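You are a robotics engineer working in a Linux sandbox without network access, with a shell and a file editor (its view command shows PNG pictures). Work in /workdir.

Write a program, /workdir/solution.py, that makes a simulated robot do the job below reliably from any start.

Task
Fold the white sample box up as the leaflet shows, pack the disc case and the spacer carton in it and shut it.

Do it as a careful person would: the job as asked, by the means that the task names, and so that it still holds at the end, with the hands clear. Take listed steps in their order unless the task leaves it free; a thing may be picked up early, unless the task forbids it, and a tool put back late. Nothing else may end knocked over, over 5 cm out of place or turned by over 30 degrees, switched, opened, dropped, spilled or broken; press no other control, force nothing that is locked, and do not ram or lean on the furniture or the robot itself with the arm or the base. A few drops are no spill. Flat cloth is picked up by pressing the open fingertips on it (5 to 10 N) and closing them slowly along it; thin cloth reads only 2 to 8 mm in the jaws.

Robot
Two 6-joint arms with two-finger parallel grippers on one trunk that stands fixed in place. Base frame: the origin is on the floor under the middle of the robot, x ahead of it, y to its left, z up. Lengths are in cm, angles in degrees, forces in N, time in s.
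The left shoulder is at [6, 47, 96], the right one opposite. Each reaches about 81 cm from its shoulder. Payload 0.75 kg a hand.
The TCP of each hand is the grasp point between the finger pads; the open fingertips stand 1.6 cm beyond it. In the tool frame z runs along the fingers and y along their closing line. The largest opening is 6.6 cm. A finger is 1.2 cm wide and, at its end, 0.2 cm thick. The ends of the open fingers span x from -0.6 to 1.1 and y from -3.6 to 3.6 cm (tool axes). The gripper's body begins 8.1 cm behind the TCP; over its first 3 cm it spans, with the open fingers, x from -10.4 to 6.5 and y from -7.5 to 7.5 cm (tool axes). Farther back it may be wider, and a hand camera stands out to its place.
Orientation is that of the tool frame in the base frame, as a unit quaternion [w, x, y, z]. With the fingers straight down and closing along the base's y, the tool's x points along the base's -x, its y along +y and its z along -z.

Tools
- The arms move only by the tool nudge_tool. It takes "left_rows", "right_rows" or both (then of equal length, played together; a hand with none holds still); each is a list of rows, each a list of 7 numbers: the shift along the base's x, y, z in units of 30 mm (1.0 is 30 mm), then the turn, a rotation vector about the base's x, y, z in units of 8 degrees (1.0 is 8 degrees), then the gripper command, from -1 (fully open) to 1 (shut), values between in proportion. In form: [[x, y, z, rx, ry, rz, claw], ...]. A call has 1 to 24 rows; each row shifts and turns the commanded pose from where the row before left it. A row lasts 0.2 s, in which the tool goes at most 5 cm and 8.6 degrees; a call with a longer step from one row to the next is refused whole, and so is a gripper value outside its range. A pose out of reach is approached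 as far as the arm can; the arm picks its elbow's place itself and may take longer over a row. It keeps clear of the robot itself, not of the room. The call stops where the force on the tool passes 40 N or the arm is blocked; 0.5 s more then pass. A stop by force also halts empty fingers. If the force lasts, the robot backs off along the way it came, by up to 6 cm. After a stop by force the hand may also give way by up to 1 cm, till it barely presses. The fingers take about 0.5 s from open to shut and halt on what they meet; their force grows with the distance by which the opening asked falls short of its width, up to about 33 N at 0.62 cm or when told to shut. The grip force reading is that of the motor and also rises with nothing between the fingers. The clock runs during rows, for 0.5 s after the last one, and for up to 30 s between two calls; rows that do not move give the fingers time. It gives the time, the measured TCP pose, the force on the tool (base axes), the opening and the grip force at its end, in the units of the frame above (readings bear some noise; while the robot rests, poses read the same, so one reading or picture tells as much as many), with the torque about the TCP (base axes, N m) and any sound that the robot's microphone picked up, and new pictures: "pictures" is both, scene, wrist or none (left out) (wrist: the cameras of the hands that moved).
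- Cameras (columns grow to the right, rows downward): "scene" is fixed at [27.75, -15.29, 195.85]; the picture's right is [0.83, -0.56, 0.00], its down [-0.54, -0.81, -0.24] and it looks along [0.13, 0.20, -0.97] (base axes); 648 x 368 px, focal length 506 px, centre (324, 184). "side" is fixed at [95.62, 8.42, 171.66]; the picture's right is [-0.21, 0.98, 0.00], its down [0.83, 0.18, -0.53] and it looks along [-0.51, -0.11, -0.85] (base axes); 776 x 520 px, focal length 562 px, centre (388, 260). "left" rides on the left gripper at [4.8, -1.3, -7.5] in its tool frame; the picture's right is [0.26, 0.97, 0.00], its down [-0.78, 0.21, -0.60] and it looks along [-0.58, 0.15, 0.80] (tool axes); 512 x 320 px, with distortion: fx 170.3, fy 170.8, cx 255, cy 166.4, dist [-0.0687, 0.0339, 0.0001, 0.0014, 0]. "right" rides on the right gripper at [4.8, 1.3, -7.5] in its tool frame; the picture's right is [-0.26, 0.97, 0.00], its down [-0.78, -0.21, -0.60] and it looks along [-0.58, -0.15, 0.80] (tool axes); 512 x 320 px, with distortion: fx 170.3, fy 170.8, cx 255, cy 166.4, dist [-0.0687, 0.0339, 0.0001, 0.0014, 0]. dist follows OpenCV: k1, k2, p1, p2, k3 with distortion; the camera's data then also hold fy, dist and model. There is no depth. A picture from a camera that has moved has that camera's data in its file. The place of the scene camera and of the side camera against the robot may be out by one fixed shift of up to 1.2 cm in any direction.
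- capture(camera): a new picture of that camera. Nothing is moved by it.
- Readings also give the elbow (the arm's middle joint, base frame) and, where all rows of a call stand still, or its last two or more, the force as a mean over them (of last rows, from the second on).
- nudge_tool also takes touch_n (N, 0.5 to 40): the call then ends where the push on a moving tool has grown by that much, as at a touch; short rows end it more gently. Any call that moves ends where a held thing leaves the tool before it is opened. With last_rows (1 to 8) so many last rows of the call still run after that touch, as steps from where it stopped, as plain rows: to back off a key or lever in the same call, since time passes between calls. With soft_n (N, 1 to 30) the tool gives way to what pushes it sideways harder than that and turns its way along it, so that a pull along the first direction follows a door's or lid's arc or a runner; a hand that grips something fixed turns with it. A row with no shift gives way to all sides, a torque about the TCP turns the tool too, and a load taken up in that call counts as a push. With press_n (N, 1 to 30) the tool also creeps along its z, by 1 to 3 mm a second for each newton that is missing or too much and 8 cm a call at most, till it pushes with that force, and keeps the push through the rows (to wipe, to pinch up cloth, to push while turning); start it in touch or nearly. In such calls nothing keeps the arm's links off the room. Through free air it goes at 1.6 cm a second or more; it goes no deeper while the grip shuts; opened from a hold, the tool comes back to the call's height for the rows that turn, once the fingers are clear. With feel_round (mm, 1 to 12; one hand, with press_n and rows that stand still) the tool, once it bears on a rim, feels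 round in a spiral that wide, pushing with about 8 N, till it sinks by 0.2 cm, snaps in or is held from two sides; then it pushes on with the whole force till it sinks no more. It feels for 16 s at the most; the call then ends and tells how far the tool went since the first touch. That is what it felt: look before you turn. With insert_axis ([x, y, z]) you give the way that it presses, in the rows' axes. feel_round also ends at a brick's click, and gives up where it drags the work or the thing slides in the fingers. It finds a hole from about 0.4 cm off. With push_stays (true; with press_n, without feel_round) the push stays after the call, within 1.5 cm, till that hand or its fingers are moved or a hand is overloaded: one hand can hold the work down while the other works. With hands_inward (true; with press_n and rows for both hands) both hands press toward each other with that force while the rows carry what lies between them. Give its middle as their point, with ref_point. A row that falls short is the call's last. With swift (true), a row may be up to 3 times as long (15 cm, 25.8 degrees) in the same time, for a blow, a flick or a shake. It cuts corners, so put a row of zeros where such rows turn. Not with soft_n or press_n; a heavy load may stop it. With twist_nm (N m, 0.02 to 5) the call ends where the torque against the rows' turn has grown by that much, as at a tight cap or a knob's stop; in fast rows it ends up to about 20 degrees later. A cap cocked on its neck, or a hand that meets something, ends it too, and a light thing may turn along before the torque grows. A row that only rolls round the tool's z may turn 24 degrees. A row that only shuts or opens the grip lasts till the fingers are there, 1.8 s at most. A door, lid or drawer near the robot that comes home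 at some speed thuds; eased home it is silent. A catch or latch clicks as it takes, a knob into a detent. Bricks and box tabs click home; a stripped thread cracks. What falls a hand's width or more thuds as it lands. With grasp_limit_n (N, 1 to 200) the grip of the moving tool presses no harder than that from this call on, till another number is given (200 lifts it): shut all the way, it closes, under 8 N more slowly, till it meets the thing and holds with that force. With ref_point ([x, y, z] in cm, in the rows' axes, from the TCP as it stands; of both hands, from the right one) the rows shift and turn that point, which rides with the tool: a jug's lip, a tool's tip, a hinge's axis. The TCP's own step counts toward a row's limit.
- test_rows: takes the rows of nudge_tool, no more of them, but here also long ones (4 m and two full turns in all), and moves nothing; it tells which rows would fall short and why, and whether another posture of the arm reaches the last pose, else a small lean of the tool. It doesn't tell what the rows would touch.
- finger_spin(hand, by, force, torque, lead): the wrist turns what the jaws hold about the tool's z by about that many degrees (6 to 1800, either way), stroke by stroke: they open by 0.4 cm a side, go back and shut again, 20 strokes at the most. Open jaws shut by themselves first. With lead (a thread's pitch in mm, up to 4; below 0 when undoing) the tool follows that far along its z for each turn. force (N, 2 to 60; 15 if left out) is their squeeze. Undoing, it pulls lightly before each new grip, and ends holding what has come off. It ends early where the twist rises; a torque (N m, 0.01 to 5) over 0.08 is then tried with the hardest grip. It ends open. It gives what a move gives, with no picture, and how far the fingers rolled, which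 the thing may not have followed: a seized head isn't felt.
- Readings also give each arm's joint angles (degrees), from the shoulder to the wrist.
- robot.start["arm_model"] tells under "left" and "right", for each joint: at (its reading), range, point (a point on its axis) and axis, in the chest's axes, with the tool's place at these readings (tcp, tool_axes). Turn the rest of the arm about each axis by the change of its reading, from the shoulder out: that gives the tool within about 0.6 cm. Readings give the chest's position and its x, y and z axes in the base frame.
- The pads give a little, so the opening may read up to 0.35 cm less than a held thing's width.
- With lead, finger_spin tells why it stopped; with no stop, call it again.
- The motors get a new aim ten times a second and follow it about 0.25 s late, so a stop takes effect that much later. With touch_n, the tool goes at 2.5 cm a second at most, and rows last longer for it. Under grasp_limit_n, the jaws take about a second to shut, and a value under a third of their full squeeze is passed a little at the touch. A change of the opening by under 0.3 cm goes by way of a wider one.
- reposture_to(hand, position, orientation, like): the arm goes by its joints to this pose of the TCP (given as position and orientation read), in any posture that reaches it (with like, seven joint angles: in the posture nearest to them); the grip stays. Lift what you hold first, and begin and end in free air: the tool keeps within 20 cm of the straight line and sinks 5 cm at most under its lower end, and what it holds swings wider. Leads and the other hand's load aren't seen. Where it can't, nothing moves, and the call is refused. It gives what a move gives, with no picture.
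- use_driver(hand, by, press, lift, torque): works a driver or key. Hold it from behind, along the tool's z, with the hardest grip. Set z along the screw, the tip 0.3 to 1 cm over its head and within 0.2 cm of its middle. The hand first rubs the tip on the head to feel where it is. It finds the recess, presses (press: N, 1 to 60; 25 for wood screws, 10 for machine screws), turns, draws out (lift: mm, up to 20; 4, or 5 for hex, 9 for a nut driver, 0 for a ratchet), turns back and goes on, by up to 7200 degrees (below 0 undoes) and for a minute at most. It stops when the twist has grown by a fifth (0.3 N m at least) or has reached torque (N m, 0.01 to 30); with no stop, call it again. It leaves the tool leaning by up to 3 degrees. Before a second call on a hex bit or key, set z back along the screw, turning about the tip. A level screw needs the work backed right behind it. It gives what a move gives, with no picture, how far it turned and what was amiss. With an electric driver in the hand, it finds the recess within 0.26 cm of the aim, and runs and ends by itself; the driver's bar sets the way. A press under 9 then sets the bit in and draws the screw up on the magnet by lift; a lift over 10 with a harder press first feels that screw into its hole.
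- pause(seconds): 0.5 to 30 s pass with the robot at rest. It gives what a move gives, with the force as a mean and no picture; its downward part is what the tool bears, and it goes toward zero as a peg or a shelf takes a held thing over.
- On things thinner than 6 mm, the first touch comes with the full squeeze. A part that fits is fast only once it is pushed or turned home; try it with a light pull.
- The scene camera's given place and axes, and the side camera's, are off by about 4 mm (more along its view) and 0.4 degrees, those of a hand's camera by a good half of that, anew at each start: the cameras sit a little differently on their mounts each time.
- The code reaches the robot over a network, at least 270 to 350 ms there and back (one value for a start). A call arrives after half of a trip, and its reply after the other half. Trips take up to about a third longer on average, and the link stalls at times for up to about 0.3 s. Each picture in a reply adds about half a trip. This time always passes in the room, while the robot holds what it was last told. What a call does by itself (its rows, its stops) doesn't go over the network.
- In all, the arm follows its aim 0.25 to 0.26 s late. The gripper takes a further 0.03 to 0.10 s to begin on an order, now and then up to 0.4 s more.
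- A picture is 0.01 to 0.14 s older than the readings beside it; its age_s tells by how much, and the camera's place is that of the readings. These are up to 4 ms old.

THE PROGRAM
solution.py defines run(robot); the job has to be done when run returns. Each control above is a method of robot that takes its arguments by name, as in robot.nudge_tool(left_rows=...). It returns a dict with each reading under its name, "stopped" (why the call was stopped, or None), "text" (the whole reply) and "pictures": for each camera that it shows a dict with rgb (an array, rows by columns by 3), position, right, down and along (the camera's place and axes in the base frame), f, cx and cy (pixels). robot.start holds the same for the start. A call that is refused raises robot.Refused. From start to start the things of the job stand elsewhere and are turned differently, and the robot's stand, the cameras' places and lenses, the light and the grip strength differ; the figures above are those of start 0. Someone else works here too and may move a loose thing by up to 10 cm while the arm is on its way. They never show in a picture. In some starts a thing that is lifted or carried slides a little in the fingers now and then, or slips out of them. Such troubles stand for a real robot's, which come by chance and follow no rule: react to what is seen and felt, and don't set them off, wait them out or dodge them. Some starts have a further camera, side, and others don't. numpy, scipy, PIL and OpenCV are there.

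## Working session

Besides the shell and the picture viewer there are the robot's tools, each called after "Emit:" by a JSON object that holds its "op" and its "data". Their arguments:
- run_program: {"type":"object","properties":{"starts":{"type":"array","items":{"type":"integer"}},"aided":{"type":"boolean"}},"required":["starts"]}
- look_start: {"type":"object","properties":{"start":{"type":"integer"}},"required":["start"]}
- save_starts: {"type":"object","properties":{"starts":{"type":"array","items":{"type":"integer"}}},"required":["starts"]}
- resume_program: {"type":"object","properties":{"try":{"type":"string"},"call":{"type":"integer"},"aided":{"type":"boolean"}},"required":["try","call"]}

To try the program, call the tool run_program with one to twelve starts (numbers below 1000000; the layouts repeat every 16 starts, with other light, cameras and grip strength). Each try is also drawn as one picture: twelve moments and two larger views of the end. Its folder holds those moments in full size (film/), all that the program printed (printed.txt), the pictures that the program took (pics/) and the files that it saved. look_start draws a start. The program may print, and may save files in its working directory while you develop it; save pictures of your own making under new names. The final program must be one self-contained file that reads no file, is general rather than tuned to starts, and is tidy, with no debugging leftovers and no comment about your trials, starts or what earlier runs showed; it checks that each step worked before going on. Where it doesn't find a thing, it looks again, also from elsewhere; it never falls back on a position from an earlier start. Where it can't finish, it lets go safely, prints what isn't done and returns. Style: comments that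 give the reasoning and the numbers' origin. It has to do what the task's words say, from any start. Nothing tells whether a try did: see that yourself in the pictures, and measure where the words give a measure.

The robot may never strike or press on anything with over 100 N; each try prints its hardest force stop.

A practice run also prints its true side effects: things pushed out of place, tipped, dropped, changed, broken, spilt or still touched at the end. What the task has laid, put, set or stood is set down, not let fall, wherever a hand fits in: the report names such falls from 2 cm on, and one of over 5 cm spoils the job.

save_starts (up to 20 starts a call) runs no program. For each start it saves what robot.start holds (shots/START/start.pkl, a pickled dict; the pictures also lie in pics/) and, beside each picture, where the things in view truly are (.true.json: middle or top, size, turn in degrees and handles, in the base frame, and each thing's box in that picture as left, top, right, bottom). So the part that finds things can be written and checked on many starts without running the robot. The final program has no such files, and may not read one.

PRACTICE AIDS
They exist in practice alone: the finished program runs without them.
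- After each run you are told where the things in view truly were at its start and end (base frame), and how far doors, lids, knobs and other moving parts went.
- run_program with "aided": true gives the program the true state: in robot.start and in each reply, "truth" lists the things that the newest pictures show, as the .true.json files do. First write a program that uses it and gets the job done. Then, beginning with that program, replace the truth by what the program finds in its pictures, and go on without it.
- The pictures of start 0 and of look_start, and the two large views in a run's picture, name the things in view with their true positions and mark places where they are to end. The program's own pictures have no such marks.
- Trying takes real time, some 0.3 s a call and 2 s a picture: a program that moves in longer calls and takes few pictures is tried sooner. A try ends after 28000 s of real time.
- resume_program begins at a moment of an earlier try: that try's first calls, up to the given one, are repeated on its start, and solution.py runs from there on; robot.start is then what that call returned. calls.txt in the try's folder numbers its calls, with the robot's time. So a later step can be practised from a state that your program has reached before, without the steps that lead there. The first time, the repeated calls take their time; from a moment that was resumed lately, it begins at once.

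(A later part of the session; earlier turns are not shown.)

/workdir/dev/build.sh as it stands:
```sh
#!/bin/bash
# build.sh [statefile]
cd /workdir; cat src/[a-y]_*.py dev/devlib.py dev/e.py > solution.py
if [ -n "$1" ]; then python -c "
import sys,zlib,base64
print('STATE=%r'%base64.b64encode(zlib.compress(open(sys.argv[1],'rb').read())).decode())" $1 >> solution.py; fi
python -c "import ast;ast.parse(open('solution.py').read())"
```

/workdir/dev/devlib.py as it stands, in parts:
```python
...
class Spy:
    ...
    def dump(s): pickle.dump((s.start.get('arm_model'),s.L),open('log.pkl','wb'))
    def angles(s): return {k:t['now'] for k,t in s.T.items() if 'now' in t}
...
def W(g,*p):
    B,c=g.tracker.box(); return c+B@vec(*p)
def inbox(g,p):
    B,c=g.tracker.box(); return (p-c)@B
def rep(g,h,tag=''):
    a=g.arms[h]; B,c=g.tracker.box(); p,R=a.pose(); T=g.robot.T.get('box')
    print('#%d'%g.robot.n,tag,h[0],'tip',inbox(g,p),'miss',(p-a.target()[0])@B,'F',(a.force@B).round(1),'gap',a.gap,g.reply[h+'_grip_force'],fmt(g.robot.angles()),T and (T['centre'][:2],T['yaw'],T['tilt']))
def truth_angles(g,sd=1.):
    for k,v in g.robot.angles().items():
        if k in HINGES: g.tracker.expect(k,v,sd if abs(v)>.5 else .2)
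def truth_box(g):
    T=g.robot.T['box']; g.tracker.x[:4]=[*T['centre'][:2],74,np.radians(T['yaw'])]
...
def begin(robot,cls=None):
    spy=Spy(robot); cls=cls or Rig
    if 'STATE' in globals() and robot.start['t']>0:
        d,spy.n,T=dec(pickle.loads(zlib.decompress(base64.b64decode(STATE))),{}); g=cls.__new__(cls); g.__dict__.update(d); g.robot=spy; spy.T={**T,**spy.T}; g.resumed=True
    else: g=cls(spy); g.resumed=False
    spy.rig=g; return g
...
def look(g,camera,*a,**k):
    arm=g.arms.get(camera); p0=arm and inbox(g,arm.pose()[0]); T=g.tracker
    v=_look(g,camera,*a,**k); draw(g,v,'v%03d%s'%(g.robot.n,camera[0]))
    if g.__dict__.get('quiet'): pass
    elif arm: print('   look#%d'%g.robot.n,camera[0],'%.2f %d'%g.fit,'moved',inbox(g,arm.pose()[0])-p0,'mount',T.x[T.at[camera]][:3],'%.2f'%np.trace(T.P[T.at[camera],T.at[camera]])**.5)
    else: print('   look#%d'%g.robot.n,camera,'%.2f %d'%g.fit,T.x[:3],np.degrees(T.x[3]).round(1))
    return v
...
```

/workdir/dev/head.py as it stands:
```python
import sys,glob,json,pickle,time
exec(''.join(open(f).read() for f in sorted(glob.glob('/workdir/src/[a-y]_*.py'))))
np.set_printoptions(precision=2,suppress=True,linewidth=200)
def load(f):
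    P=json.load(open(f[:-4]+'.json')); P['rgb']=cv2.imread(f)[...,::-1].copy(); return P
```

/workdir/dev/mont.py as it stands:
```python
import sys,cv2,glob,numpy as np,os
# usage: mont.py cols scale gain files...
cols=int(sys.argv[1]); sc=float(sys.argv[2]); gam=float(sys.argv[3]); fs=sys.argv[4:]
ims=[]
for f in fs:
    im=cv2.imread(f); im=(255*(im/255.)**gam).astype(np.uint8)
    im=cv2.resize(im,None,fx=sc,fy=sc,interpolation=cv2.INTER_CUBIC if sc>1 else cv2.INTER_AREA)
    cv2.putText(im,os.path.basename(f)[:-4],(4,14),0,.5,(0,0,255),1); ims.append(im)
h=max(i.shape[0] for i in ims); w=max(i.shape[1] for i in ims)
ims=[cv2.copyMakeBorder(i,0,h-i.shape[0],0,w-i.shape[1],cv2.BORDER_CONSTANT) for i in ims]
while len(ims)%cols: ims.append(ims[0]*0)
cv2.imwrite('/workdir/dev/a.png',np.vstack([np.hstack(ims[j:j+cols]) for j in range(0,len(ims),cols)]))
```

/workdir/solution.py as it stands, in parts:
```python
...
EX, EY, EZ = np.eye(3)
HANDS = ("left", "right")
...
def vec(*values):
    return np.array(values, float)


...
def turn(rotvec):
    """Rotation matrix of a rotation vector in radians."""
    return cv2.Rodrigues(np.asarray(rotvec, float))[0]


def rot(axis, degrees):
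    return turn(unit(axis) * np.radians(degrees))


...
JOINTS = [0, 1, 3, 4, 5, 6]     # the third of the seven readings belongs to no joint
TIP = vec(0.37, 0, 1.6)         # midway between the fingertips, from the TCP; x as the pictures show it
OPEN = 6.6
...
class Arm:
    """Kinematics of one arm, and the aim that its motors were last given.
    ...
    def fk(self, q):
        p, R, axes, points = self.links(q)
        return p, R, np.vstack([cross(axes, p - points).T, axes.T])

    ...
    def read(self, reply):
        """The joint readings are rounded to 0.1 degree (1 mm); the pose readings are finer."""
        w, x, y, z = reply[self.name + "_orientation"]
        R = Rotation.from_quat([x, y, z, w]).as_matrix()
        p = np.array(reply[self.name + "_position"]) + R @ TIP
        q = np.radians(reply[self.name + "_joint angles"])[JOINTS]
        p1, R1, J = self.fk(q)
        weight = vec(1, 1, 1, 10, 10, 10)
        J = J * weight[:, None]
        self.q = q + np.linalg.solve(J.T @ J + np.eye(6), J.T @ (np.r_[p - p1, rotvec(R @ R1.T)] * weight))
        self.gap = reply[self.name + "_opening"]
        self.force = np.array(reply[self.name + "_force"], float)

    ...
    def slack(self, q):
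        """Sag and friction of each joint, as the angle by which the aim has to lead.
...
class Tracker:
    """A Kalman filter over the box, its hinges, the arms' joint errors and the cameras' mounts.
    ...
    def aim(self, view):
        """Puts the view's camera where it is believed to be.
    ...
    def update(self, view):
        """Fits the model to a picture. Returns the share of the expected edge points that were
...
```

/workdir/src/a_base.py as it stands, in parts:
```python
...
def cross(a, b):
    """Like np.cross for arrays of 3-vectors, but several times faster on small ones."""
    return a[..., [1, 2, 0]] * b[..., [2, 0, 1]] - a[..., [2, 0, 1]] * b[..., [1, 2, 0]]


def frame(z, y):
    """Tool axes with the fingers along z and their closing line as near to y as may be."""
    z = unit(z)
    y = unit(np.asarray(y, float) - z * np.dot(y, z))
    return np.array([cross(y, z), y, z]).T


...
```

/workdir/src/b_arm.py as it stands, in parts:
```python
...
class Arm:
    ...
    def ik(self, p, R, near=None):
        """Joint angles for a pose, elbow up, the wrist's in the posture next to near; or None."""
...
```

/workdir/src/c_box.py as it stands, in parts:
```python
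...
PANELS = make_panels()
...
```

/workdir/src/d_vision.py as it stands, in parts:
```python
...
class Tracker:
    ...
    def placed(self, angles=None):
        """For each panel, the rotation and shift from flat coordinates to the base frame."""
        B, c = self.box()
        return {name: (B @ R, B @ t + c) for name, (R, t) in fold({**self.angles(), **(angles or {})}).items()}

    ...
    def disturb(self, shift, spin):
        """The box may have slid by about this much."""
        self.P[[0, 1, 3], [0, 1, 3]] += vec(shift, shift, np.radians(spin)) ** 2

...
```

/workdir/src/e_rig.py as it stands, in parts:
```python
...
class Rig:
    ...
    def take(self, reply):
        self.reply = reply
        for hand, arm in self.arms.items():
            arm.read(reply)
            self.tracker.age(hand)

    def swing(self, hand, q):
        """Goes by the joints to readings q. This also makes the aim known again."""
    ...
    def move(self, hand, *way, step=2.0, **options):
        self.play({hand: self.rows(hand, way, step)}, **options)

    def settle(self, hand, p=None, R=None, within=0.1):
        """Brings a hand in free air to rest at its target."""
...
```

```bash
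cd /workdir; cat > dev/common.py <<'E'
DOWN=frame([0,0,-1],[0,1,0])
def okq(a,poses):
    q=None; cost=0
    for p,R in poses:
        q1=a.ik(p,R,q)
        if q1 is None or (q1<a.limits[:,0]+.15).any() or (q1>a.limits[:,1]-.15).any() or q1[2]<.6 or abs(q1[4])<.25: return None
        if q is None: q0=q1
        q=q1
    return q0
def park(g,h): g.swing(h,g.arms[h].ik(vec(35,35 if h=='left' else -35,95),DOWN))
def calib(g,h,pts,n=1):
    a=g.arms[h]; rng=np.random.default_rng(0)
    for x,y in pts:
        for i in range(200):
            R=rot(EZ,rng.uniform(-90,90))@DOWN@rot(EY,rng.uniform(5,30)); p=W(g,x,y,rng.uniform(5,9)); q=okq(a,[(p,R)])
            if q is not None: break
        else: continue
        g.swing(h,q); g.move(h,()); g.look(h)
E
sed -i 's#dev/devlib.py dev/e.py#dev/devlib.py dev/common.py dev/e.py#' dev/build.sh
cat > dev/e.py <<'E'
def trial(g,h,flap,along,L,press,grip,phi0,lean,flip=1,phis=(8,8,14),first=False):
    a=g.arms[h]; spy=g.robot; A=min(1.2,6.6-.45-L)
    def hf():
        par,hinge,out,_=PANELS[flap]; R,t=g.tracker.placed()[par]; o=R@out; return R@hinge+t+cross(o,EZ)*along,o,cross(o,EZ)
    def pose(phi,gap,lift=0):
        H,o,t=hf(); R=rot(t,phi)@rot(o,lean)@frame(-EZ,flip*o); I=H-A*o+EZ*(0.15+lift)
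        y=R[:,1]*flip; low=R[:,0]*0.48*np.sign(-R[2,0]) if abs(lean)>1 else 0*EZ
        return I+y*gap/2-low,R
    if first:
        q=okq(a,[pose(phi0,6.6,6),pose(0,6.6),pose(15,6)]); g.swing(h,q); g.settle(h); g.look(h)
    g.settle(h,*pose(phi0,6.6,1.5)); g.look(h)
    g.settle(h,*pose(phi0,6.6,.7))
    g.move(h,pose(phi0,6.6),(None,None,None,-press*EZ),step=.4); out=['z%.2f F%.0f'%(inbox(g,a.pose()[0])[2],a.force[2])]
    d=A+L
    g.move(h,(*pose(phi0,d),d-1.),(),(),(),grasp_limit_n=grip); out.append('gap%.2f g%.0f'%(a.gap,g.reply[h+'_grip_force']))
    for phi in phis:
        f=np.radians(phi); t=1.23*(f-np.radians(phi0)); d=A*np.cos(f)+L*np.cos(t-f)
        g.move(h,(*pose(phi,d),d-1.)); out.append('%d:%.0f(%.2f)'%(phi,spy.angles()[flap],a.gap))
        if spy.angles()[flap]<1: break
    g.move(h,(*pose(phi,6.6),6.6),(None,None,None,0*EZ),pose(phi0,6.6,1.5)); out.append('rest %.0f'%spy.angles()[flap]); g.tracker.disturb(.3,1)
    print('#%d'%spy.n,flap,'press',press,'grip',grip,'phi0',phi0,'lean',lean,'|',*out)
def run(robot):
    g=begin(robot); g.quiet=1; spy=g.robot; truth_box(g)
    try:
        for h in HANDS: park(g,h)
        g.look('scene'); h='left'
        calib(g,h,[(0,14),(8,10),(-6,10),(0,25)])
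        first=True
        for lean in(0,12):
          for phi0 in(-2.6,-6):
            for grip in(3,7,12):
                trial(g,h,'left side',2,5.11,15,grip,phi0,lean,first=first,phis=(phi0+8,phi0+8,phi0+15)); first=False
    finally: spy.dump()
E
dev/build.sh
```

```text
(no output)
```

Emit:
{"op": "run_program", "data": {"starts": [13], "aided": true}}

```text
start 13: the program ran to its end; ended at 268 s after 175 calls; force stops 0; side effects: none; picture: runs/015_start13/film.png
truly, at the start (base frame, cm): white sample box middle [47.1, 4.7, 74.1], turned 3.0 degrees; disc case middle [39.6, -33.0, 75.1], turned -32.0 degrees; white sample box inside top [47.1, 4.9, 74.3], turned 3.0 degrees; spacer carton middle [52.2, -33.0, 75.1], turned 98.0 degrees; white sample box left side middle [35.4, 4.2, 74.1], turned to 0.0 degrees (shut 90.0, open 0.0); white sample box left back ear middle [34.9, 15.8, 74.1], turned to 0.0 degrees (shut 90.0, open 0.0); white sample box left front ear middle [36.0, -7.6, 74.1], turned to -0.0 degrees (shut 90.0, open 0.0); white sample box back wall middle [46.6, 16.4, 74.1], turned to -0.0 degrees (shut 90.0, open 0.0); white sample box front wall middle [47.7, -7.0, 74.1], turned to -0.0 degrees (shut 90.0, open 0.0); white sample box inner wall middle [47.9, -12.7, 74.1], turned to -0.0 degrees (shut 90.0, open 0.0); white sample box wall top middle [47.8, -9.9, 74.1], turned to -0.0 degrees (shut 90.0, open 0.0); white sample box left lid wing middle [35.4, 27.5, 74.1], turned to 0.0 degrees (shut 90.0, open 0.0); white sample box right side middle [58.8, 5.2, 74.1], turned to 0.0 degrees (shut 90.0, open 0.0); white sample box lid middle [46.1, 27.6, 74.1], turned to 0.0 degrees (shut 90.0, open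 0.0); white sample box right back ear middle [58.3, 16.9, 74.1], turned to 0.0 degrees (shut 90.0, open 0.0); white sample box right front ear middle [59.3, -6.5, 74.1], turned to -0.0 degrees (shut 90.0, open 0.0)
truly, at the end (base frame, cm): white sample box middle [50.7, 4.2, 74.2], turned 4.0 degrees; disc case middle [39.6, -33.0, 75.1], turned -32.0 degrees; white sample box inside top [50.7, 4.4, 74.3], turned 4.0 degrees; spacer carton middle [52.2, -33.0, 75.1], turned 98.0 degrees; white sample box left side middle [39.1, 3.5, 74.3], turned to 3.3 degrees (shut 90.0, open 0.0); white sample box left back ear middle [38.3, 15.1, 74.3], turned to 0.3 degrees (shut 90.0, open 0.0); white sample box left front ear middle [39.8, -8.2, 74.3], turned to 0.2 degrees (shut 90.0, open 0.0); white sample box back wall middle [50.0, 15.9, 74.2], turned to -0.0 degrees (shut 90.0, open 0.0); white sample box front wall middle [51.5, -7.5, 74.2], turned to 0.2 degrees (shut 90.0, open 0.0); white sample box wall top middle [51.7, -10.4, 74.2], turned to -0.1 degrees (shut 90.0, open 0.0); white sample box left lid wing middle [38.6, 26.8, 74.2], turned to 0.1 degrees (shut 90.0, open 0.0); white sample box inner wall middle [51.9, -13.2, 74.2], turned to -0.0 degrees (shut 90.0, open 0.0); white sample box right side middle [62.4, 5.0, 74.2], turned to -0.0 degrees (shut 90.0, open 0.0); white sample box lid middle [49.3, 27.1, 74.1], turned to 0.0 degrees (shut 90.0, open 0.0); white sample box right back ear middle [61.7, 16.6, 74.2], turned to 0.0 degrees (shut 90.0, open 0.0); white sample box right front ear middle [63.2, -6.7, 74.2], turned to 0.2 degrees (shut 90.0, open 0.0)
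truly, parts that move: white sample box left side turns from 90 (shut) to 0 (open) degrees: 0 at the start, 0 to 19 on the way, 3.3 at the end; white sample box left back ear turns from 90 (shut) to 0 (open) degrees: 0 at the start, 0 to 0.3 on the way, 0.3 at the end; white sample box left front ear turns from 90 (shut) to 0 (open) degrees: -0 at the start, -0 to 0.3 on the way, 0.2 at the end; white sample box back wall turns from 90 (shut) to 0 (open) degrees: -0 at the start, -0 to 0.2 on the way, -0 at the end; white sample box front wall turns from 90 (shut) to 0 (open) degrees: -0 at the start, -0 to 0.3 on the way, 0.2 at the end; white sample box inner wall turns from 90 (shut) to 0 (open) degrees: -0 at the start, -0 to -0 on the way, -0 at the end; white sample box wall top turns from 90 (shut) to 0 (open) degrees: -0 at the start, -0.1 to -0 on the way, -0.1 at the end; white sample box left lid wing turns from 90 (shut) to 0 (open) degrees: 0 at the start, 0 to 0.1 on the way, 0.1 at the end
#34 left side press 15 grip 3 phi0 -2.6 lean 0 | z0.26 F18 gap5.92 g3 5:1(5.08) rest 1
#46 left side press 15 grip 7 phi0 -2.6 lean 0 | z0.21 F16 gap5.92 g5 5:1(5.08) rest 1
#58 left side press 15 grip 12 phi0 -2.6 lean 0 | z0.17 F16 gap6.00 g12 5:10(6.00) 5:10(6.00) 12:17(5.92) rest 2
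#72 left side press 15 grip 3 phi0 -6 lean 0 | z0.37 F20 gap5.44 g2 2:1(5.00) 2:1(5.04) 9:1(5.00) rest 2
#86 left side press 15 grip 7 phi0 -6 lean 0 | z0.34 F21 gap5.24 g2 2:1(5.04) 2:1(5.04) 9:1(5.04) rest 2
#100 left side press 15 grip 12 phi0 -6 lean 0 | z0.39 F20 gap5.16 g3 2:2(5.04) 2:2(5.04) 9:2(5.00) rest 2
#112 left side press 15 grip 3 phi0 -2.6 lean 12 | z0.24 F14 gap5.96 g2 5:7(5.60) 5:7(5.60) 12:5(5.04) rest 5
#125 left side press 15 grip 7 phi0 -2.6 lean 12 | z0.17 F11 gap6.16 g4 5:12(5.68) 5:12(5.64) 12:19(5.60) rest 3
#141 left side press 15 grip 12 phi0 -2.6 lean 12 | z0.27 F13 gap5.56 g11 5:11(5.48) 5:11(5.44) 12:18(5.44) rest 4
#155 left side press 15 grip 3 phi0 -6 lean 12 | z0.40 F21 gap5.80 g2 2:7(5.32) 2:8(5.32) 9:14(5.32) rest 5
#165 left side press 15 grip 7 phi0 -6 lean 12 | z0.41 F17 gap5.28 g2 2:3(5.08) 2:3(5.08) 9:3(5.08) rest 3
#175 left side press 15 grip 12 phi0 -6 lean 12 | z0.48 F19 gap5.36 g2 2:3(5.04) 2:3(5.04) 9:3(5.04) rest 3
```

```bash
cd /workdir; cat > dev/e.py <<'E'
def ratchet(g,h,flap,along,L,press=15,lean=12,flip=1,phi0=-2.6,finals=((0,0),(0,20),(15,0),(33,0),(45,0))):
    a=g.arms[h]; spy=g.robot; A=min(1.2,6.6-.45-L); ang=lambda:spy.angles()[flap]
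    def hf():
        par,hinge,out,_=PANELS[flap]; R,t=g.tracker.placed()[par]; o=R@out; return R@hinge+t+cross(o,EZ)*along,o,cross(o,EZ)
    def pose(phi,gap,lift=0):
        H,o,t=hf(); R=rot(t,phi)@rot(o,lean)@frame(-EZ,flip*o); I=H-A*o+EZ*(0.15+lift)
        y=R[:,1]*flip; low=R[:,0]*0.48*np.sign(-R[2,0]) if abs(lean)>1 else 0*EZ
        return I+y*gap/2-low,R
    def st(tag): return '%s:%.0f(%.2f g%.0f)'%(tag,ang(),a.gap,g.reply[h+'_grip_force'])
    for lean,flip in((12,1),(-12,1),(12,-1),(-12,-1)):
        q=okq(a,[pose(phi0,6.6,6),pose(0,6.6),pose(15,6),pose(45,1)])
        if q is not None: break
    print('==',flap,lean,flip,q)
    g.swing(h,q); g.settle(h); g.look(h)
    for k in range(8):
        if k==0 or ang()<6:
            g.move(h,(*pose(phi0,6.6),6.6,0*EZ),pose(phi0,6.6,1.5)) if k else 0; g.tracker.disturb(.3,1)
            g.settle(h,*pose(phi0,6.6,1.5)); g.look(h); g.settle(h,*pose(phi0,6.6,.7))
            g.move(h,pose(phi0,6.6),(None,None,None,-press*EZ),step=.4)
        th=np.radians(ang()); d=A+L*np.cos(th); out=[st('start')]
        if ang()>45: break
        g.move(h,(*pose(phi0,d),d-1.3),(),(),(),grasp_limit_n=10); out.append(st('shut'))
        for ps in((6,15),(25,33)):
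            way=[]
            for phi in ps:
                f=np.radians(phi); t=th+1.23*(f-np.radians(phi0)); d=A*np.cos(f)+L*np.cos(t-f); way.append((*pose(phi,d),d-1.3))
            g.move(h,*way); out.append(st('phi%d'%phi))
        g.move(h,(*pose(phi,6.6),6.6),pose(phi0,6.6)); out.append(st('back')); print('#%d'%spy.n,*out)
    out=[]
    for gap in(4,3,2,1): g.move(h,(*pose(0,gap),gap),(),grasp_limit_n=25); out.append(st('gap%d'%gap))
    print('#%d'%spy.n,*out); rep(g,h)
    for phi,hold in finals:
        g.move(h,(*pose(0,1.2),1.0),(*pose(phi,1.2),.6),()); out=[st('phi%d'%phi)]; 
        if hold: g.take(spy.pause(seconds=hold)); out.append(st('held'))
        f=a.force.round()
        g.move(h,(*pose(0,1.2),1.2),(*pose(0,5.5),5.5)); out.append(st('open'))
        for s in(3,10): g.take(spy.pause(seconds=s)); out.append('+%ds %.1f'%(s,ang()))
        print('#%d'%spy.n,*out,f)
    g.move(h,(None,None,None,0*EZ),pose(0,5.5,7),(None,None,6.6)); rep(g,h,'away'); truth_angles(g); g.tracker.disturb(.5,2); g.look(h)
def run(robot):
    g=begin(robot); g.quiet=1; spy=g.robot; truth_box(g)
    try:
        for h in HANDS: park(g,h)
        g.look('scene'); h='left'
        calib(g,h,[(0,14),(8,10),(-6,10),(0,25)])
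        ratchet(g,h,'left side',2,5.11)
        ratchet(g,h,'left wing',0,4.32,finals=((33,0),(33,20)))
        for i in range(3): g.take(spy.pause(seconds=30)); rep(g,h)
    finally: spy.dump()
E
dev/build.sh
```

```text
(no output)
```

Emit:
{"op": "run_program", "data": {"starts": [13], "aided": true}}

```text
start 13: the program crashed; ended at 20 s after 15 calls; force stops 0; side effects: none; picture: runs/016_start13/film.png
truly, at the start (base frame, cm): white sample box middle [47.1, 4.7, 74.1], turned 3.0 degrees; disc case middle [39.6, -33.0, 75.1], turned -32.0 degrees; white sample box inside top [47.1, 4.9, 74.3], turned 3.0 degrees; spacer carton middle [52.2, -33.0, 75.1], turned 98.0 degrees; white sample box left side middle [35.4, 4.2, 74.1], turned to 0.0 degrees (shut 90.0, open 0.0); white sample box left back ear middle [34.9, 15.8, 74.1], turned to 0.0 degrees (shut 90.0, open 0.0); white sample box left front ear middle [36.0, -7.6, 74.1], turned to -0.0 degrees (shut 90.0, open 0.0); white sample box back wall middle [46.6, 16.4, 74.1], turned to -0.0 degrees (shut 90.0, open 0.0); white sample box front wall middle [47.7, -7.0, 74.1], turned to -0.0 degrees (shut 90.0, open 0.0); white sample box inner wall middle [47.9, -12.7, 74.1], turned to -0.0 degrees (shut 90.0, open 0.0); white sample box wall top middle [47.8, -9.9, 74.1], turned to -0.0 degrees (shut 90.0, open 0.0); white sample box left lid wing middle [35.4, 27.5, 74.1], turned to 0.0 degrees (shut 90.0, open 0.0); white sample box right side middle [58.8, 5.2, 74.1], turned to 0.0 degrees (shut 90.0, open 0.0); white sample box lid middle [46.1, 27.6, 74.1], turned to 0.0 degrees (shut 90.0, open 0.0); white sample box right back ear middle [58.3, 16.9, 74.1],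 turned to 0.0 degrees (shut 90.0, open 0.0); white sample box right front ear middle [59.3, -6.5, 74.1], turned to -0.0 degrees (shut 90.0, open 0.0)
truly, at the end (base frame, cm): white sample box middle [47.1, 4.7, 74.1], turned 3.0 degrees; disc case middle [39.6, -33.0, 75.1], turned -32.0 degrees; white sample box inside top [47.1, 4.9, 74.3], turned 3.0 degrees; spacer carton middle [52.2, -33.0, 75.1], turned 98.0 degrees; white sample box lid middle [46.1, 27.6, 74.1], turned to 0.0 degrees (shut 90.0, open 0.0); white sample box lid flap middle [45.6, 38.3, 74.1], turned to 0.0 degrees (shut 90.0, open 0.0); white sample box right lid wing middle [56.7, 28.4, 74.1], turned to 0.0 degrees (shut 90.0, open 0.0); white sample box left lid wing middle [35.4, 27.5, 74.1], turned to 0.0 degrees (shut 90.0, open 0.0); white sample box back wall middle [46.6, 16.4, 74.1], turned to -0.0 degrees (shut 90.0, open 0.0); white sample box right back ear middle [58.3, 16.9, 74.1], turned to 0.0 degrees (shut 90.0, open 0.0); white sample box left back ear middle [34.9, 15.8, 74.1], turned to 0.0 degrees (shut 90.0, open 0.0); white sample box right side middle [58.8, 5.2, 74.1], turned to 0.0 degrees (shut 90.0, open 0.0); white sample box left side middle [35.4, 4.2, 74.1], turned to 0.0 degrees (shut 90.0, open 0.0); white sample box inner wall middle [47.9, -12.7, 74.1], turned to -0.0 degrees (shut 90.0, open 0.0); white sample box left front ear middle [36.0, -7.6, 74.1], turned to -0.0 degrees (shut 90.0, open 0.0); white sample box wall top middle [47.8, -9.9, 74.1], turned to -0.0 degrees (shut 90.0, open 0.0)
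truly, parts that move: white sample box left side turns from 90 (shut) to 0 (open) degrees: 0 at the start, 0 to 0 on the way, 0 at the end; white sample box left back ear turns from 90 (shut) to 0 (open) degrees: 0 at the start, 0 to 0 on the way, 0 at the end; white sample box left front ear turns from 90 (shut) to 0 (open) degrees: -0 at the start, -0 to -0 on the way, -0 at the end; white sample box back wall turns from 90 (shut) to 0 (open) degrees: -0 at the start, -0 to -0 on the way, -0 at the end; white sample box front wall turns from 90 (shut) to 0 (open) degrees: -0 at the start, -0 to -0 on the way, -0 at the end; white sample box inner wall turns from 90 (shut) to 0 (open) degrees: -0 at the start, -0 to -0 on the way, -0 at the end; white sample box wall top turns from 90 (shut) to 0 (open) degrees: -0 at the start, -0 to -0 on the way, -0 at the end; white sample box left lid wing turns from 90 (shut) to 0 (open) degrees: 0 at the start, 0 to 0 on the way, 0 at the end
== left side -12 -1 None
Traceback (most recent call last):
  File "solution.py", line 819, in run
    ratchet(g,h,'left side',2,5.11)
    ~~~~~~~^^^^^^^^^^^^^^^^^^^^^^^^
  File "solution.py", line 787, in ratchet
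    g.swing(h,q); g.settle(h); g.look(h)
    ~~~~~~~^^^^^
  File "solution.py", line 624, in swing
    arm.heading = np.sign(q - arm.q)
                          ~~^~~~~~~
TypeError: unsupported operand type(s) for -: 'NoneType' and 'float'
```

```bash
cd /workdir; cat > dev/fake.py <<'E'
# kinematic dry run of solution.py: python dev/fake.py START [angle]
import sys,json,pickle,os,copy
src=open('/workdir/solution.py').read(); exec(src)
s=int(sys.argv[1]); st=pickle.load(open(f'/workdir/shots/{s%16}/start.pkl','rb')); st['truth']=sum((json.load(open(f'/workdir/shots/{s%16}/pics/000_{c}.true.json'))['things'] for c in st['pictures']),[])
os.makedirs('/tmp/fake',exist_ok=True); os.chdir('/tmp/fake')
class Fake:
    class Refused(Exception): pass
    def __init__(s):
        s.start=st; s.r={k:v for k,v in st.items() if k not in('pictures','truth')}; s.a={h:Arm(h,st) for h in HANDS}; s.c={h:s.a[h].fk(s.a[h].q)[:2] for h in HANDS}; s.q={h:s.a[h].q for h in HANDS}
    def set(s,h,near=None):
        a=s.a[h]; p,R=s.c[h]; q=a.ik(p,R,s.q[h] if near is None else near)
        if q is None or (q<a.limits[:,0]).any() or (q>a.limits[:,1]).any(): print('FAKE: out of reach',h,q); return
        s.q[h]=q; q=q-a.slack(q)[0]; p,R,_=a.fk(q); x,y,z,w=Rotation.from_matrix(R).as_quat()
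        s.r.update({h+'_position':p-R@TIP,h+'_orientation':[w,x,y,z],h+'_joint angles':np.insert(np.degrees(q),2,0)})
    def out(s,**k):
        s.r['t']+=1
        for t in st['truth']:
            if 'now' in t and len(sys.argv)>2: t['now']=float(sys.argv[2])
        return dict(s.r,stopped=None,text='',truth=st['truth'],**{'pictures':{},**k})
    def nudge_tool(s,**k):
        for h in HANDS:
            for row in k.get(h+'_rows',[]):
                assert len(k[h+'_rows'])<=24 and np.linalg.norm(row[:3])<=5/3 and np.linalg.norm(row[3:6])<=8.6/8
                p,R=s.c[h]; R1=turn(np.radians(row[3:6])*8)@R; s.c[h]=p-R@TIP+3*np.array(row[:3])+R1@TIP,R1; s.set(h); s.r[h+'_opening']=3.3*(1-row[6])
        return s.out()
    def reposture_to(s,hand,position,orientation,like):
        R=Rotation.from_quat(np.roll(orientation,-1)).as_matrix(); s.c[hand]=np.array(position)+R@TIP,R; s.set(hand,np.radians(like)[JOINTS]); return s.out()
    def pause(s,seconds): return s.out()
    def capture(s,camera): return s.out(pictures={camera:st['pictures'][camera]})
Tracker.update=lambda s,v:(setattr(s,'last',([],[],0)),s.aim(v),(1.,100))[2]
Tracker.find_fingers=lambda s,v:None
run(Fake())
E
sed -i 's/pose(15,6),pose(45,1)/pose(15,6),pose(33,1)/; s/(33,0),(45,0)/(33,0),(33,20)/' dev/e.py; dev/build.sh; python dev/fake.py 13 | tail -20;  python -c "
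exec(open('dev/head.py').read())
st=pickle.load(open('shots/9/start.pkl','rb'));print(Arm('left',st).limits)"
```

```text
   #1 
   #2 
   #4 
   #5 
   #7 
   #8 
   #10 
   #11 
   #13 
   #14 
== left side -12 -1 None
[[-3.05  3.05]
 [-1.82  1.22]
 [ 0.03  3.11]
 [-3.05  3.05]
 [-1.83  2.2 ]
 [-3.05  3.05]]Traceback (most recent call last):
  File "/workdir/dev/fake.py", line 32, in <module>
    run(Fake())
    ~~~^^^^^^^^
  File "<string>", line 819, in run
  File "<string>", line 787, in ratchet
  File "<string>", line 624, in swing
TypeError: unsupported operand type(s) for -: 'NoneType' and 'float'
```

```bash
cd /workdir; sed -i "s/text='',truth/text='t:',truth/" dev/fake.py; python -c "
exec(open('dev/head.py').read())
st=pickle.load(open('shots/13/start.pkl','rb'));a=Arm('left',st);print(a.shoulder)
for phi in(0,15,33):
  for fl in(1,-1):
    print(phi,fl,a.ik(vec(38,6,74.3),rot(EY,phi)@frame(-EZ,fl*EX)))
"
```

```text
[ 6.01 47.02 96.01]
0 1 [ 0.91  0.85  1.25 -0.    1.03 -0.66]
0 -1 [ 0.9   0.84  1.29 -0.    1.01  2.47]
15 1 [ 0.83  1.    0.99  0.2   1.34 -0.8 ]
15 -1 [0.82 0.98 1.03 0.2  1.32 2.33]
33 1 [ 0.76  1.34  0.38  0.4   1.84 -0.79]
33 -1 [0.75 1.28 0.51 0.39 1.78 2.32]
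```

```bash
cd /workdir; sed -i 's/q1\[2\]<.6/q1[2]<.45/' dev/common.py; python - <<'E'
s=open('dev/e.py').read()
s=s.replace("((12,1),(-12,1),(12,-1),(-12,-1))","((12,1),(-12,1),(12,-1),(-12,-1),(20,1),(-20,1))")
s=s.replace("        for i in range(3)","""        a=g.arms[h]; p=W(g,-2,14,0); g.swing(h,okq(a,[(p+7*EZ,DOWN)])); g.move(h,(p+EZ,None,0)); g.move(h,(p+.3*EZ,),(None,None,None,-12*EZ),step=.5)
        g.move(h,(p+vec(-7,4,.3),)); rep(g,h); g.move(h,(None,None,None,0*EZ),(p+vec(-7,4,10),))
        for i in range(3)""")
open('dev/e.py','w').write(s)
E
dev/build.sh; python dev/fake.py 13 | grep -v '^#' | tail
```

```text
== left side 20 1 [0.87 0.53 1.7  0.3  0.62 2.27]
== left wing 12 1 [0.51 0.22 2.21 0.28 0.58 1.9 ]
```

Emit:
{"op": "run_program", "data": {"starts": [13], "aided": true}}

```text
start 13: the program crashed; ended at 172 s after 102 calls; force stops 1, the hardest at 40 N; side effects: flatbox left side is still touched; picture: runs/017_start13/film.png
truly, at the start (base frame, cm): white sample box middle [47.1, 4.7, 74.1], turned 3.0 degrees; disc case middle [39.6, -33.0, 75.1], turned -32.0 degrees; white sample box inside top [47.1, 4.9, 74.3], turned 3.0 degrees; spacer carton middle [52.2, -33.0, 75.1], turned 98.0 degrees; white sample box left side middle [35.4, 4.2, 74.1], turned to 0.0 degrees (shut 90.0, open 0.0); white sample box left back ear middle [34.9, 15.8, 74.1], turned to 0.0 degrees (shut 90.0, open 0.0); white sample box left front ear middle [36.0, -7.6, 74.1], turned to -0.0 degrees (shut 90.0, open 0.0); white sample box back wall middle [46.6, 16.4, 74.1], turned to -0.0 degrees (shut 90.0, open 0.0); white sample box front wall middle [47.7, -7.0, 74.1], turned to -0.0 degrees (shut 90.0, open 0.0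); white sample box inner wall middle [47.9, -12.7, 74.1], turned to -0.0 degrees (shut 90.0, open 0.0); white sample box wall top middle [47.8, -9.9, 74.1], turned to -0.0 degrees (shut 90.0, open 0.0); white sample box left lid wing middle [35.4, 27.5, 74.1], turned to 0.0 degrees (shut 90.0, open 0.0); white sample box right side middle [58.8, 5.2, 74.1], turned to 0.0 degrees (shut 90.0, open 0.0); white sample box lid middle [46.1, 27.6, 74.1], turned to 0.0 degrees (shut 90.0, open 0.0); white sample box right back ear middle [58.3, 16.9, 74.1], turned to 0.0 degrees (shut 90.0, open 0.0); white sample box right front ear middle [59.3, -6.5, 74.1], turned to -0.0 degrees (shut 90.0, open 0.0)
truly, at the end (base frame, cm): white sample box middle [47.4, 4.4, 74.1], turned 3.0 degrees; disc case middle [39.6, -33.0, 75.1], turned -32.0 degrees; white sample box inside top [47.4, 4.5, 74.3], turned 3.0 degrees; spacer carton middle [52.2, -33.0, 75.1], turned 98.0 degrees; white sample box left side middle [35.7, 3.8, 74.1], turned to -0.0 degrees (shut 90.0, open 0.0); white sample box left back ear middle [35.2, 15.5, 74.2], turned to 0.7 degrees (shut 90.0, open 0.0); white sample box left front ear middle [36.2, -7.9, 74.2], turned to 0.3 degrees (shut 90.0, open 0.0); white sample box back wall middle [46.8, 16.1, 74.2], turned to 0.0 degrees (shut 90.0, open 0.0); white sample box front wall middle [47.9, -7.3, 74.2], turned to 0.2 degrees (shut 90.0, open 0.0); white sample box wall top middle [48.0, -10.2, 74.2], turned to -0.0 degrees (shut 90.0, open 0.0); white sample box left lid wing middle [35.6, 27.1, 74.2], turned to 0.0 degrees (shut 90.0, open 0.0); white sample box inner wall middle [48.2, -13.1, 74.2], turned to -0.0 degrees (shut 90.0, open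 0.0); white sample box right side middle [59.1, 4.9, 74.2], turned to 0.0 degrees (shut 90.0, open 0.0); white sample box lid middle [46.3, 27.3, 74.2], turned to -0.0 degrees (shut 90.0, open 0.0); white sample box right back ear middle [58.5, 16.6, 74.2], turned to 0.0 degrees (shut 90.0, open 0.0); white sample box right front ear middle [59.6, -6.8, 74.2], turned to 0.2 degrees (shut 90.0, open 0.0)
truly, parts that move: white sample box left side turns from 90 (shut) to 0 (open) degrees: 0 at the start, 0 to 0.4 on the way, -0 at the end; white sample box left back ear turns from 90 (shut) to 0 (open) degrees: 0 at the start, 0 to 0.7 on the way, 0.7 at the end; white sample box left front ear turns from 90 (shut) to 0 (open) degrees: -0 at the start, -0 to 0.3 on the way, 0.3 at the end; white sample box back wall turns from 90 (shut) to 0 (open) degrees: -0 at the start, -0 to 0.1 on the way, 0 at the end; white sample box front wall turns from 90 (shut) to 0 (open) degrees: -0 at the start, -0 to 0.2 on the way, 0.2 at the end; white sample box inner wall turns from 90 (shut) to 0 (open) degrees: -0 at the start, -0 to -0 on the way, -0 at the end; white sample box wall top turns from 90 (shut) to 0 (open) degrees: -0 at the start, -0 to -0 on the way, -0 at the end; white sample box left lid wing turns from 90 (shut) to 0 (open) degrees: 0 at the start, 0 to 0 on the way, 0 at the end
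== left side 20 1 [0.86 0.52 1.71 0.31 0.62 2.25]
#28 start:0(6.60 g0) shut:0(5.80 g6) phi15:0(5.04 g0) phi33:0(4.48 g0) back:0(6.60 g1)
#40 start:0(6.56 g0) shut:0(5.56 g4) phi15:0(4.88 g0) phi33:0(4.44 g0) back:0(6.60 g1)
#49 start:0(6.60 g0) shut:0(5.80 g6) phi15:0(4.72 g0) phi33:0(4.44 g0) back:0(6.60 g1)
#58 start:0(6.60 g0) shut:0(5.40 g4) phi15:0(4.76 g0) phi33:0(4.48 g0) back:0(6.60 g1)
#68 start:0(6.56 g0) shut:0(5.76 g5) phi15:0(4.80 g0) phi33:0(4.48 g0) back:0(6.60 g1)
#79 start:0(6.56 g0) shut:0(5.72 g6) phi15:0(4.76 g0) phi33:0(4.52 g0) back:0(6.60 g0)
#89 start:0(6.60 g0) shut:0(5.68 g7) phi15:0(4.80 g0) phi33:0(4.52 g0) back:0(6.60 g0)
#101 start:0(6.60 g0) shut:0(5.84 g6) phi15:0(4.88 g0) phi33:0(4.48 g0) back:0(6.60 g1)
   #102 stops so far: 1, the hardest at 40 N | stopped in row 3 (left hand): the force on the tool passed its limit at 40 N (the readings are from after the stop); the commanded pose is now the measured one
Traceback (most recent call last):
  File "solution.py", line 819, in run
    ratchet(g,h,'left side',2,5.11)
    ~~~~~~~^^^^^^^^^^^^^^^^^^^^^^^^
  File "solution.py", line 803, in ratchet
    for gap in(4,3,2,1): g.move(h,(*pose(0,gap),gap),(),grasp_limit_n=25); out.append(st('gap%d'%gap))
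                         ~~~~~~^^^^^^^^^^^^^^^^^^^^^^^^^^^^^^^^^^^^^^^^^^
  File "solution.py", line 656, in move
    self.play({hand: self.rows(hand, way, step)}, **options)
    ~~~~~~~~~^^^^^^^^^^^^^^^^^^^^^^^^^^^^^^^^^^^^^^^^^^^^^^^
  File "solution.py", line 653, in play
    raise Failed("the arm was stopped: " + self.reply["stopped"])
<run_path>.Failed: the arm was stopped: stopped in row 3 (left hand): the force on the tool passed its limit at 40 N (the readings are from after the stop); the commanded pose is now the measured one
```

```bash
cd /workdir; cp dev/e.py dev/ratchet.py; cat > dev/e.py <<'E'
def trial(g,h,flap,along,L,press,grips,phi0,lean,flip=1,phis=(8,8,14),first=False,pics=False):
    a=g.arms[h]; spy=g.robot; A=min(1.2,6.6-.45-L)
    def hf():
        par,hinge,out,_=PANELS[flap]; R,t=g.tracker.placed()[par]; o=R@out; return R@hinge+t+cross(o,EZ)*along,o,cross(o,EZ)
    def pose(phi,gap,lift=0):
        H,o,t=hf(); R=rot(t,phi)@rot(o,lean)@frame(-EZ,flip*o); I=H-A*o+EZ*(0.15+lift)
        y=R[:,1]*flip; low=R[:,0]*0.48*np.sign(-R[2,0]) if abs(lean)>1 else 0*EZ
        return I+y*gap/2-low,R
    def pic():
        if pics:
            im=spy.capture(camera=h)['pictures'][h]['rgb']; cv2.imwrite('c%03d.png'%spy.n,np.asarray(im)[90:200,170:350,::-1])
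    if first:
        q=okq(a,[pose(phi0,6.6,6),pose(0,6.6),pose(15,6)]); g.swing(h,q); g.settle(h); g.look(h)
    g.settle(h,*pose(phi0,6.6,1.5)); g.look(h)
    g.settle(h,*pose(phi0,6.6,.7))
    g.move(h,pose(phi0,6.6),(None,None,None,-press*EZ),step=.4); out=['%s F%.0f'%(inbox(g,a.pose()[0]),a.force[2])]; pic()
    d=A+L
    for grip in grips:
        g.move(h,(None,None,4.5),(),(),(),grasp_limit_n=grip); out.append('%.2f/%.0f'%(a.gap,g.reply[h+'_grip_force']))
    out.append(inbox(g,a.pose()[0])); pic()
    for phi in phis:
        g.move(h,(*pose(phi,d),4.5)); out.append('%d:%.0f(%.2f/%.0f)'%(phi,spy.angles()[flap],a.gap,g.reply[h+'_grip_force']))
        if phi==phis[0]: pic()
        if spy.angles()[flap]<1: break
    g.move(h,(*pose(phi,6.6),6.6),(None,None,None,0*EZ),pose(phi0,6.6,1.5)); out.append('rest %.0f'%spy.angles()[flap]); g.tracker.disturb(.3,1)
    print('#%d'%spy.n,'press',press,'grip',grips,'lean',lean,'|',*out)
def run(robot):
    g=begin(robot); g.quiet=1; spy=g.robot; truth_box(g)
    try:
        for h in HANDS: park(g,h)
        g.look('scene'); h='left'
        calib(g,h,[(0,14),(8,10),(-6,10),(0,25)])
        first=True
        for lean in(20,10,0):
            trial(g,h,'left side',2,5.11,12,(4,4,8,8,12,16,22,30),-2.6,lean,first=first,phis=(4,),pics=1); first=False
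            trial(g,h,'left side',2,5.11,12,(8,8,8),-2.6,lean,phis=(4,8),pics=1)
            trial(g,h,'left side',2,5.11,6,(5,5,5),-2.6,lean,phis=(4,8))
    finally: spy.dump()
E
dev/build.sh
```

```text
(no output)
```

Emit:
{"op": "run_program", "data": {"starts": [13], "aided": true}}

```text
start 13: the program ran to its end; ended at 273 s after 159 calls; force stops 0; side effects: none; picture: runs/018_start13/film.png
truly, at the start (base frame, cm): white sample box middle [47.1, 4.7, 74.1], turned 3.0 degrees; disc case middle [39.6, -33.0, 75.1], turned -32.0 degrees; white sample box inside top [47.1, 4.9, 74.3], turned 3.0 degrees; spacer carton middle [52.2, -33.0, 75.1], turned 98.0 degrees; white sample box left side middle [35.4, 4.2, 74.1], turned to 0.0 degrees (shut 90.0, open 0.0); white sample box left back ear middle [34.9, 15.8, 74.1], turned to 0.0 degrees (shut 90.0, open 0.0); white sample box left front ear middle [36.0, -7.6, 74.1], turned to -0.0 degrees (shut 90.0, open 0.0); white sample box back wall middle [46.6, 16.4, 74.1], turned to -0.0 degrees (shut 90.0, open 0.0); white sample box front wall middle [47.7, -7.0, 74.1], turned to -0.0 degrees (shut 90.0, open 0.0); white sample box inner wall middle [47.9, -12.7, 74.1], turned to -0.0 degrees (shut 90.0, open 0.0); white sample box wall top middle [47.8, -9.9, 74.1], turned to -0.0 degrees (shut 90.0, open 0.0); white sample box left lid wing middle [35.4, 27.5, 74.1], turned to 0.0 degrees (shut 90.0, open 0.0); white sample box right side middle [58.8, 5.2, 74.1], turned to 0.0 degrees (shut 90.0, open 0.0); white sample box lid middle [46.1, 27.6, 74.1], turned to 0.0 degrees (shut 90.0, open 0.0); white sample box right back ear middle [58.3, 16.9, 74.1], turned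 to 0.0 degrees (shut 90.0, open 0.0); white sample box right front ear middle [59.3, -6.5, 74.1], turned to -0.0 degrees (shut 90.0, open 0.0)
truly, at the end (base frame, cm): white sample box middle [49.8, 4.1, 74.1], turned 4.0 degrees; disc case middle [39.6, -33.0, 75.1], turned -32.0 degrees; white sample box inside top [49.7, 4.3, 74.3], turned 4.0 degrees; spacer carton middle [52.2, -33.0, 75.1], turned 98.0 degrees; white sample box left side middle [38.1, 3.3, 74.2], turned to 1.2 degrees (shut 90.0, open 0.0); white sample box left back ear middle [37.3, 14.9, 74.2], turned to 0.8 degrees (shut 90.0, open 0.0); white sample box left front ear middle [38.9, -8.4, 74.2], turned to 0.4 degrees (shut 90.0, open 0.0); white sample box back wall middle [48.9, 15.8, 74.2], turned to 0.0 degrees (shut 90.0, open 0.0); white sample box front wall middle [50.6, -7.6, 74.2], turned to 0.1 degrees (shut 90.0, open 0.0); white sample box wall top middle [50.8, -10.5, 74.2], turned to -0.1 degrees (shut 90.0, open 0.0); white sample box left lid wing middle [37.5, 26.6, 74.2], turned to 0.1 degrees (shut 90.0, open 0.0); white sample box inner wall middle [51.0, -13.3, 74.2], turned to -0.0 degrees (shut 90.0, open 0.0); white sample box right side middle [61.4, 4.9, 74.2], turned to 0.0 degrees (shut 90.0, open 0.0); white sample box lid middle [48.2, 27.0, 74.2], turned to -0.0 degrees (shut 90.0, open 0.0); white sample box right back ear middle [60.6, 16.6, 74.2], turned to 0.3 degrees (shut 90.0, open 0.0); white sample box right front ear middle [62.2, -6.8, 74.2], turned to 0.3 degrees (shut 90.0, open 0.0)
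truly, parts that move: white sample box left side turns from 90 (shut) to 0 (open) degrees: 0 at the start, 0 to 11.3 on the way, 1.2 at the end; white sample box left back ear turns from 90 (shut) to 0 (open) degrees: 0 at the start, 0 to 1 on the way, 0.8 at the end; white sample box left front ear turns from 90 (shut) to 0 (open) degrees: -0 at the start, -0 to 0.4 on the way, 0.4 at the end; white sample box back wall turns from 90 (shut) to 0 (open) degrees: -0 at the start, -0 to 0.1 on the way, 0 at the end; white sample box front wall turns from 90 (shut) to 0 (open) degrees: -0 at the start, -0 to 0.5 on the way, 0.1 at the end; white sample box inner wall turns from 90 (shut) to 0 (open) degrees: -0 at the start, -0 to -0 on the way, -0 at the end; white sample box wall top turns from 90 (shut) to 0 (open) degrees: -0 at the start, -0.1 to -0 on the way, -0.1 at the end; white sample box left lid wing turns from 90 (shut) to 0 (open) degrees: 0 at the start, 0 to 0.1 on the way, 0.1 at the end
#37 press 12 grip (4, 4, 8, 8, 12, 16, 22, 30) lean 20 | [-11.32   1.56   0.47] F13 5.04/4 5.04/4 4.92/5 4.72/6 4.72/7 4.72/6 4.72/6 4.72/6 [-11.92   1.52   0.44] 4:6(4.72/6) rest 0
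#50 press 12 grip (8, 8, 8) lean 20 | [-11.29   1.45   0.38] F14 4.64/5 4.64/5 4.64/5 [-12.05   1.34   0.34] 4:6(4.64/4) 8:9(4.64/4) rest 0
#63 press 6 grip (5, 5, 5) lean 20 | [-11.46   1.55   0.42] F10 4.64/4 4.64/4 4.64/4 [-11.86   1.46   0.38] 4:6(4.64/3) 8:0(4.48/0) rest 0
#86 press 12 grip (4, 4, 8, 8, 12, 16, 22, 30) lean 10 | [-11.29   1.54   0.26] F11 4.84/2 4.84/2 4.72/6 4.72/6 4.72/6 4.72/6 4.72/5 4.72/6 [-11.95   1.49   0.2 ] 4:6(4.72/6) rest 0
#101 press 12 grip (8, 8, 8) lean 10 | [-11.46   1.63   0.22] F12 5.48/5 5.48/6 5.48/5 [-11.58   1.64   0.22] 4:7(5.44/9) 8:11(5.36/8) rest 0
#114 press 6 grip (5, 5, 5) lean 10 | [-11.35   1.54   0.29] F9 5.12/4 5.12/4 5.12/3 [-11.75   1.43   0.26] 4:6(5.04/5) 8:0(4.52/0) rest 0
#133 press 12 grip (4, 4, 8, 8, 12, 16, 22, 30) lean 0 | [-11.47   2.02   0.13] F12 5.68/3 5.68/3 5.68/9 5.68/8 5.60/10 5.00/11 5.00/12 4.96/12 [-11.77   2.01   0.13] 4:8(4.96/12) rest 0
#146 press 12 grip (8, 8, 8) lean 0 | [-11.46   2.04   0.13] F12 5.60/8 5.56/7 5.56/7 [-11.55   2.06   0.1 ] 4:7(5.56/7) 8:11(5.52/6) rest 0
#159 press 6 grip (5, 5, 5) lean 0 | [-11.37   2.04   0.19] F7 5.60/3 5.60/3 5.60/3 [-11.48   2.04   0.19] 4:1(4.56/0) 8:1(4.56/0) rest 1
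```

```bash
cd /workdir; python dev/mont.py 3 2.2 .6 $(ls runs/018*/c*.png | sed -n '4,6p;10,12p;16,18p')
```

```text
(no output)
```

View /workdir/dev/a.png

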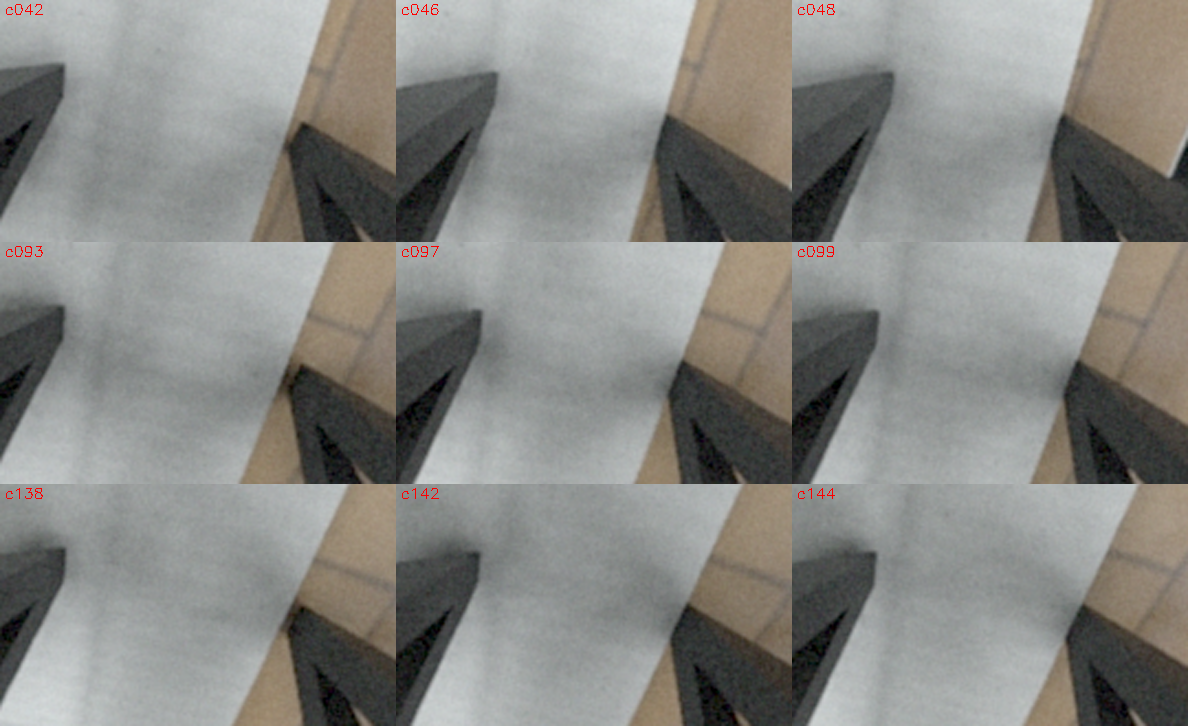

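```bash
cd /workdir; cp dev/ratchet.py dev/e.py; python - <<'E'
s=open('dev/e.py').read()
s=s.replace("press=15,lean=12","press=20,lean=12").replace("phi0=-2.6,","phi0=-2.0,").replace("((12,1),(-12,1),(12,-1),(-12,-1),(20,1),(-20,1))","((0,1),(0,-1),(12,1),(-12,1),(12,-1),(-12,-1),(20,1),(-20,1))")
s=s.replace("""        g.move(h,(*pose(phi0,d),d-1.3),(),(),(),grasp_limit_n=10); out.append(st('shut'))
        for ps in((6,15),(25,33)):""","""        g.move(h,(*pose(phi0,d),d-1.3),(),(),(),grasp_limit_n=9); out.append(st('shut'))
        g.move(h,*[pose(f,d) for f in np.r_[np.linspace(phi0,1,7)[1:],2,3.5]]); out.append(st('slow'))
        for ps in((6,9,12),(16,22),(27,33)):""")
s=s.replace("g.move(h,*way); out","g.move(h,*way,grasp_limit_n=15); out").replace("    out=[]\n","    else: return\n    out=[]\n")
open('dev/e.py','w').write(s)
E
dev/build.sh; python dev/fake.py 12 | grep -v '^#' | tail
```

```text
== left side 0 1 [ 1.16  0.47  1.76 -0.04  0.89  2.54]
== left wing 0 1 [ 0.7   0.13  2.32 -0.03  0.66  2.08]
```

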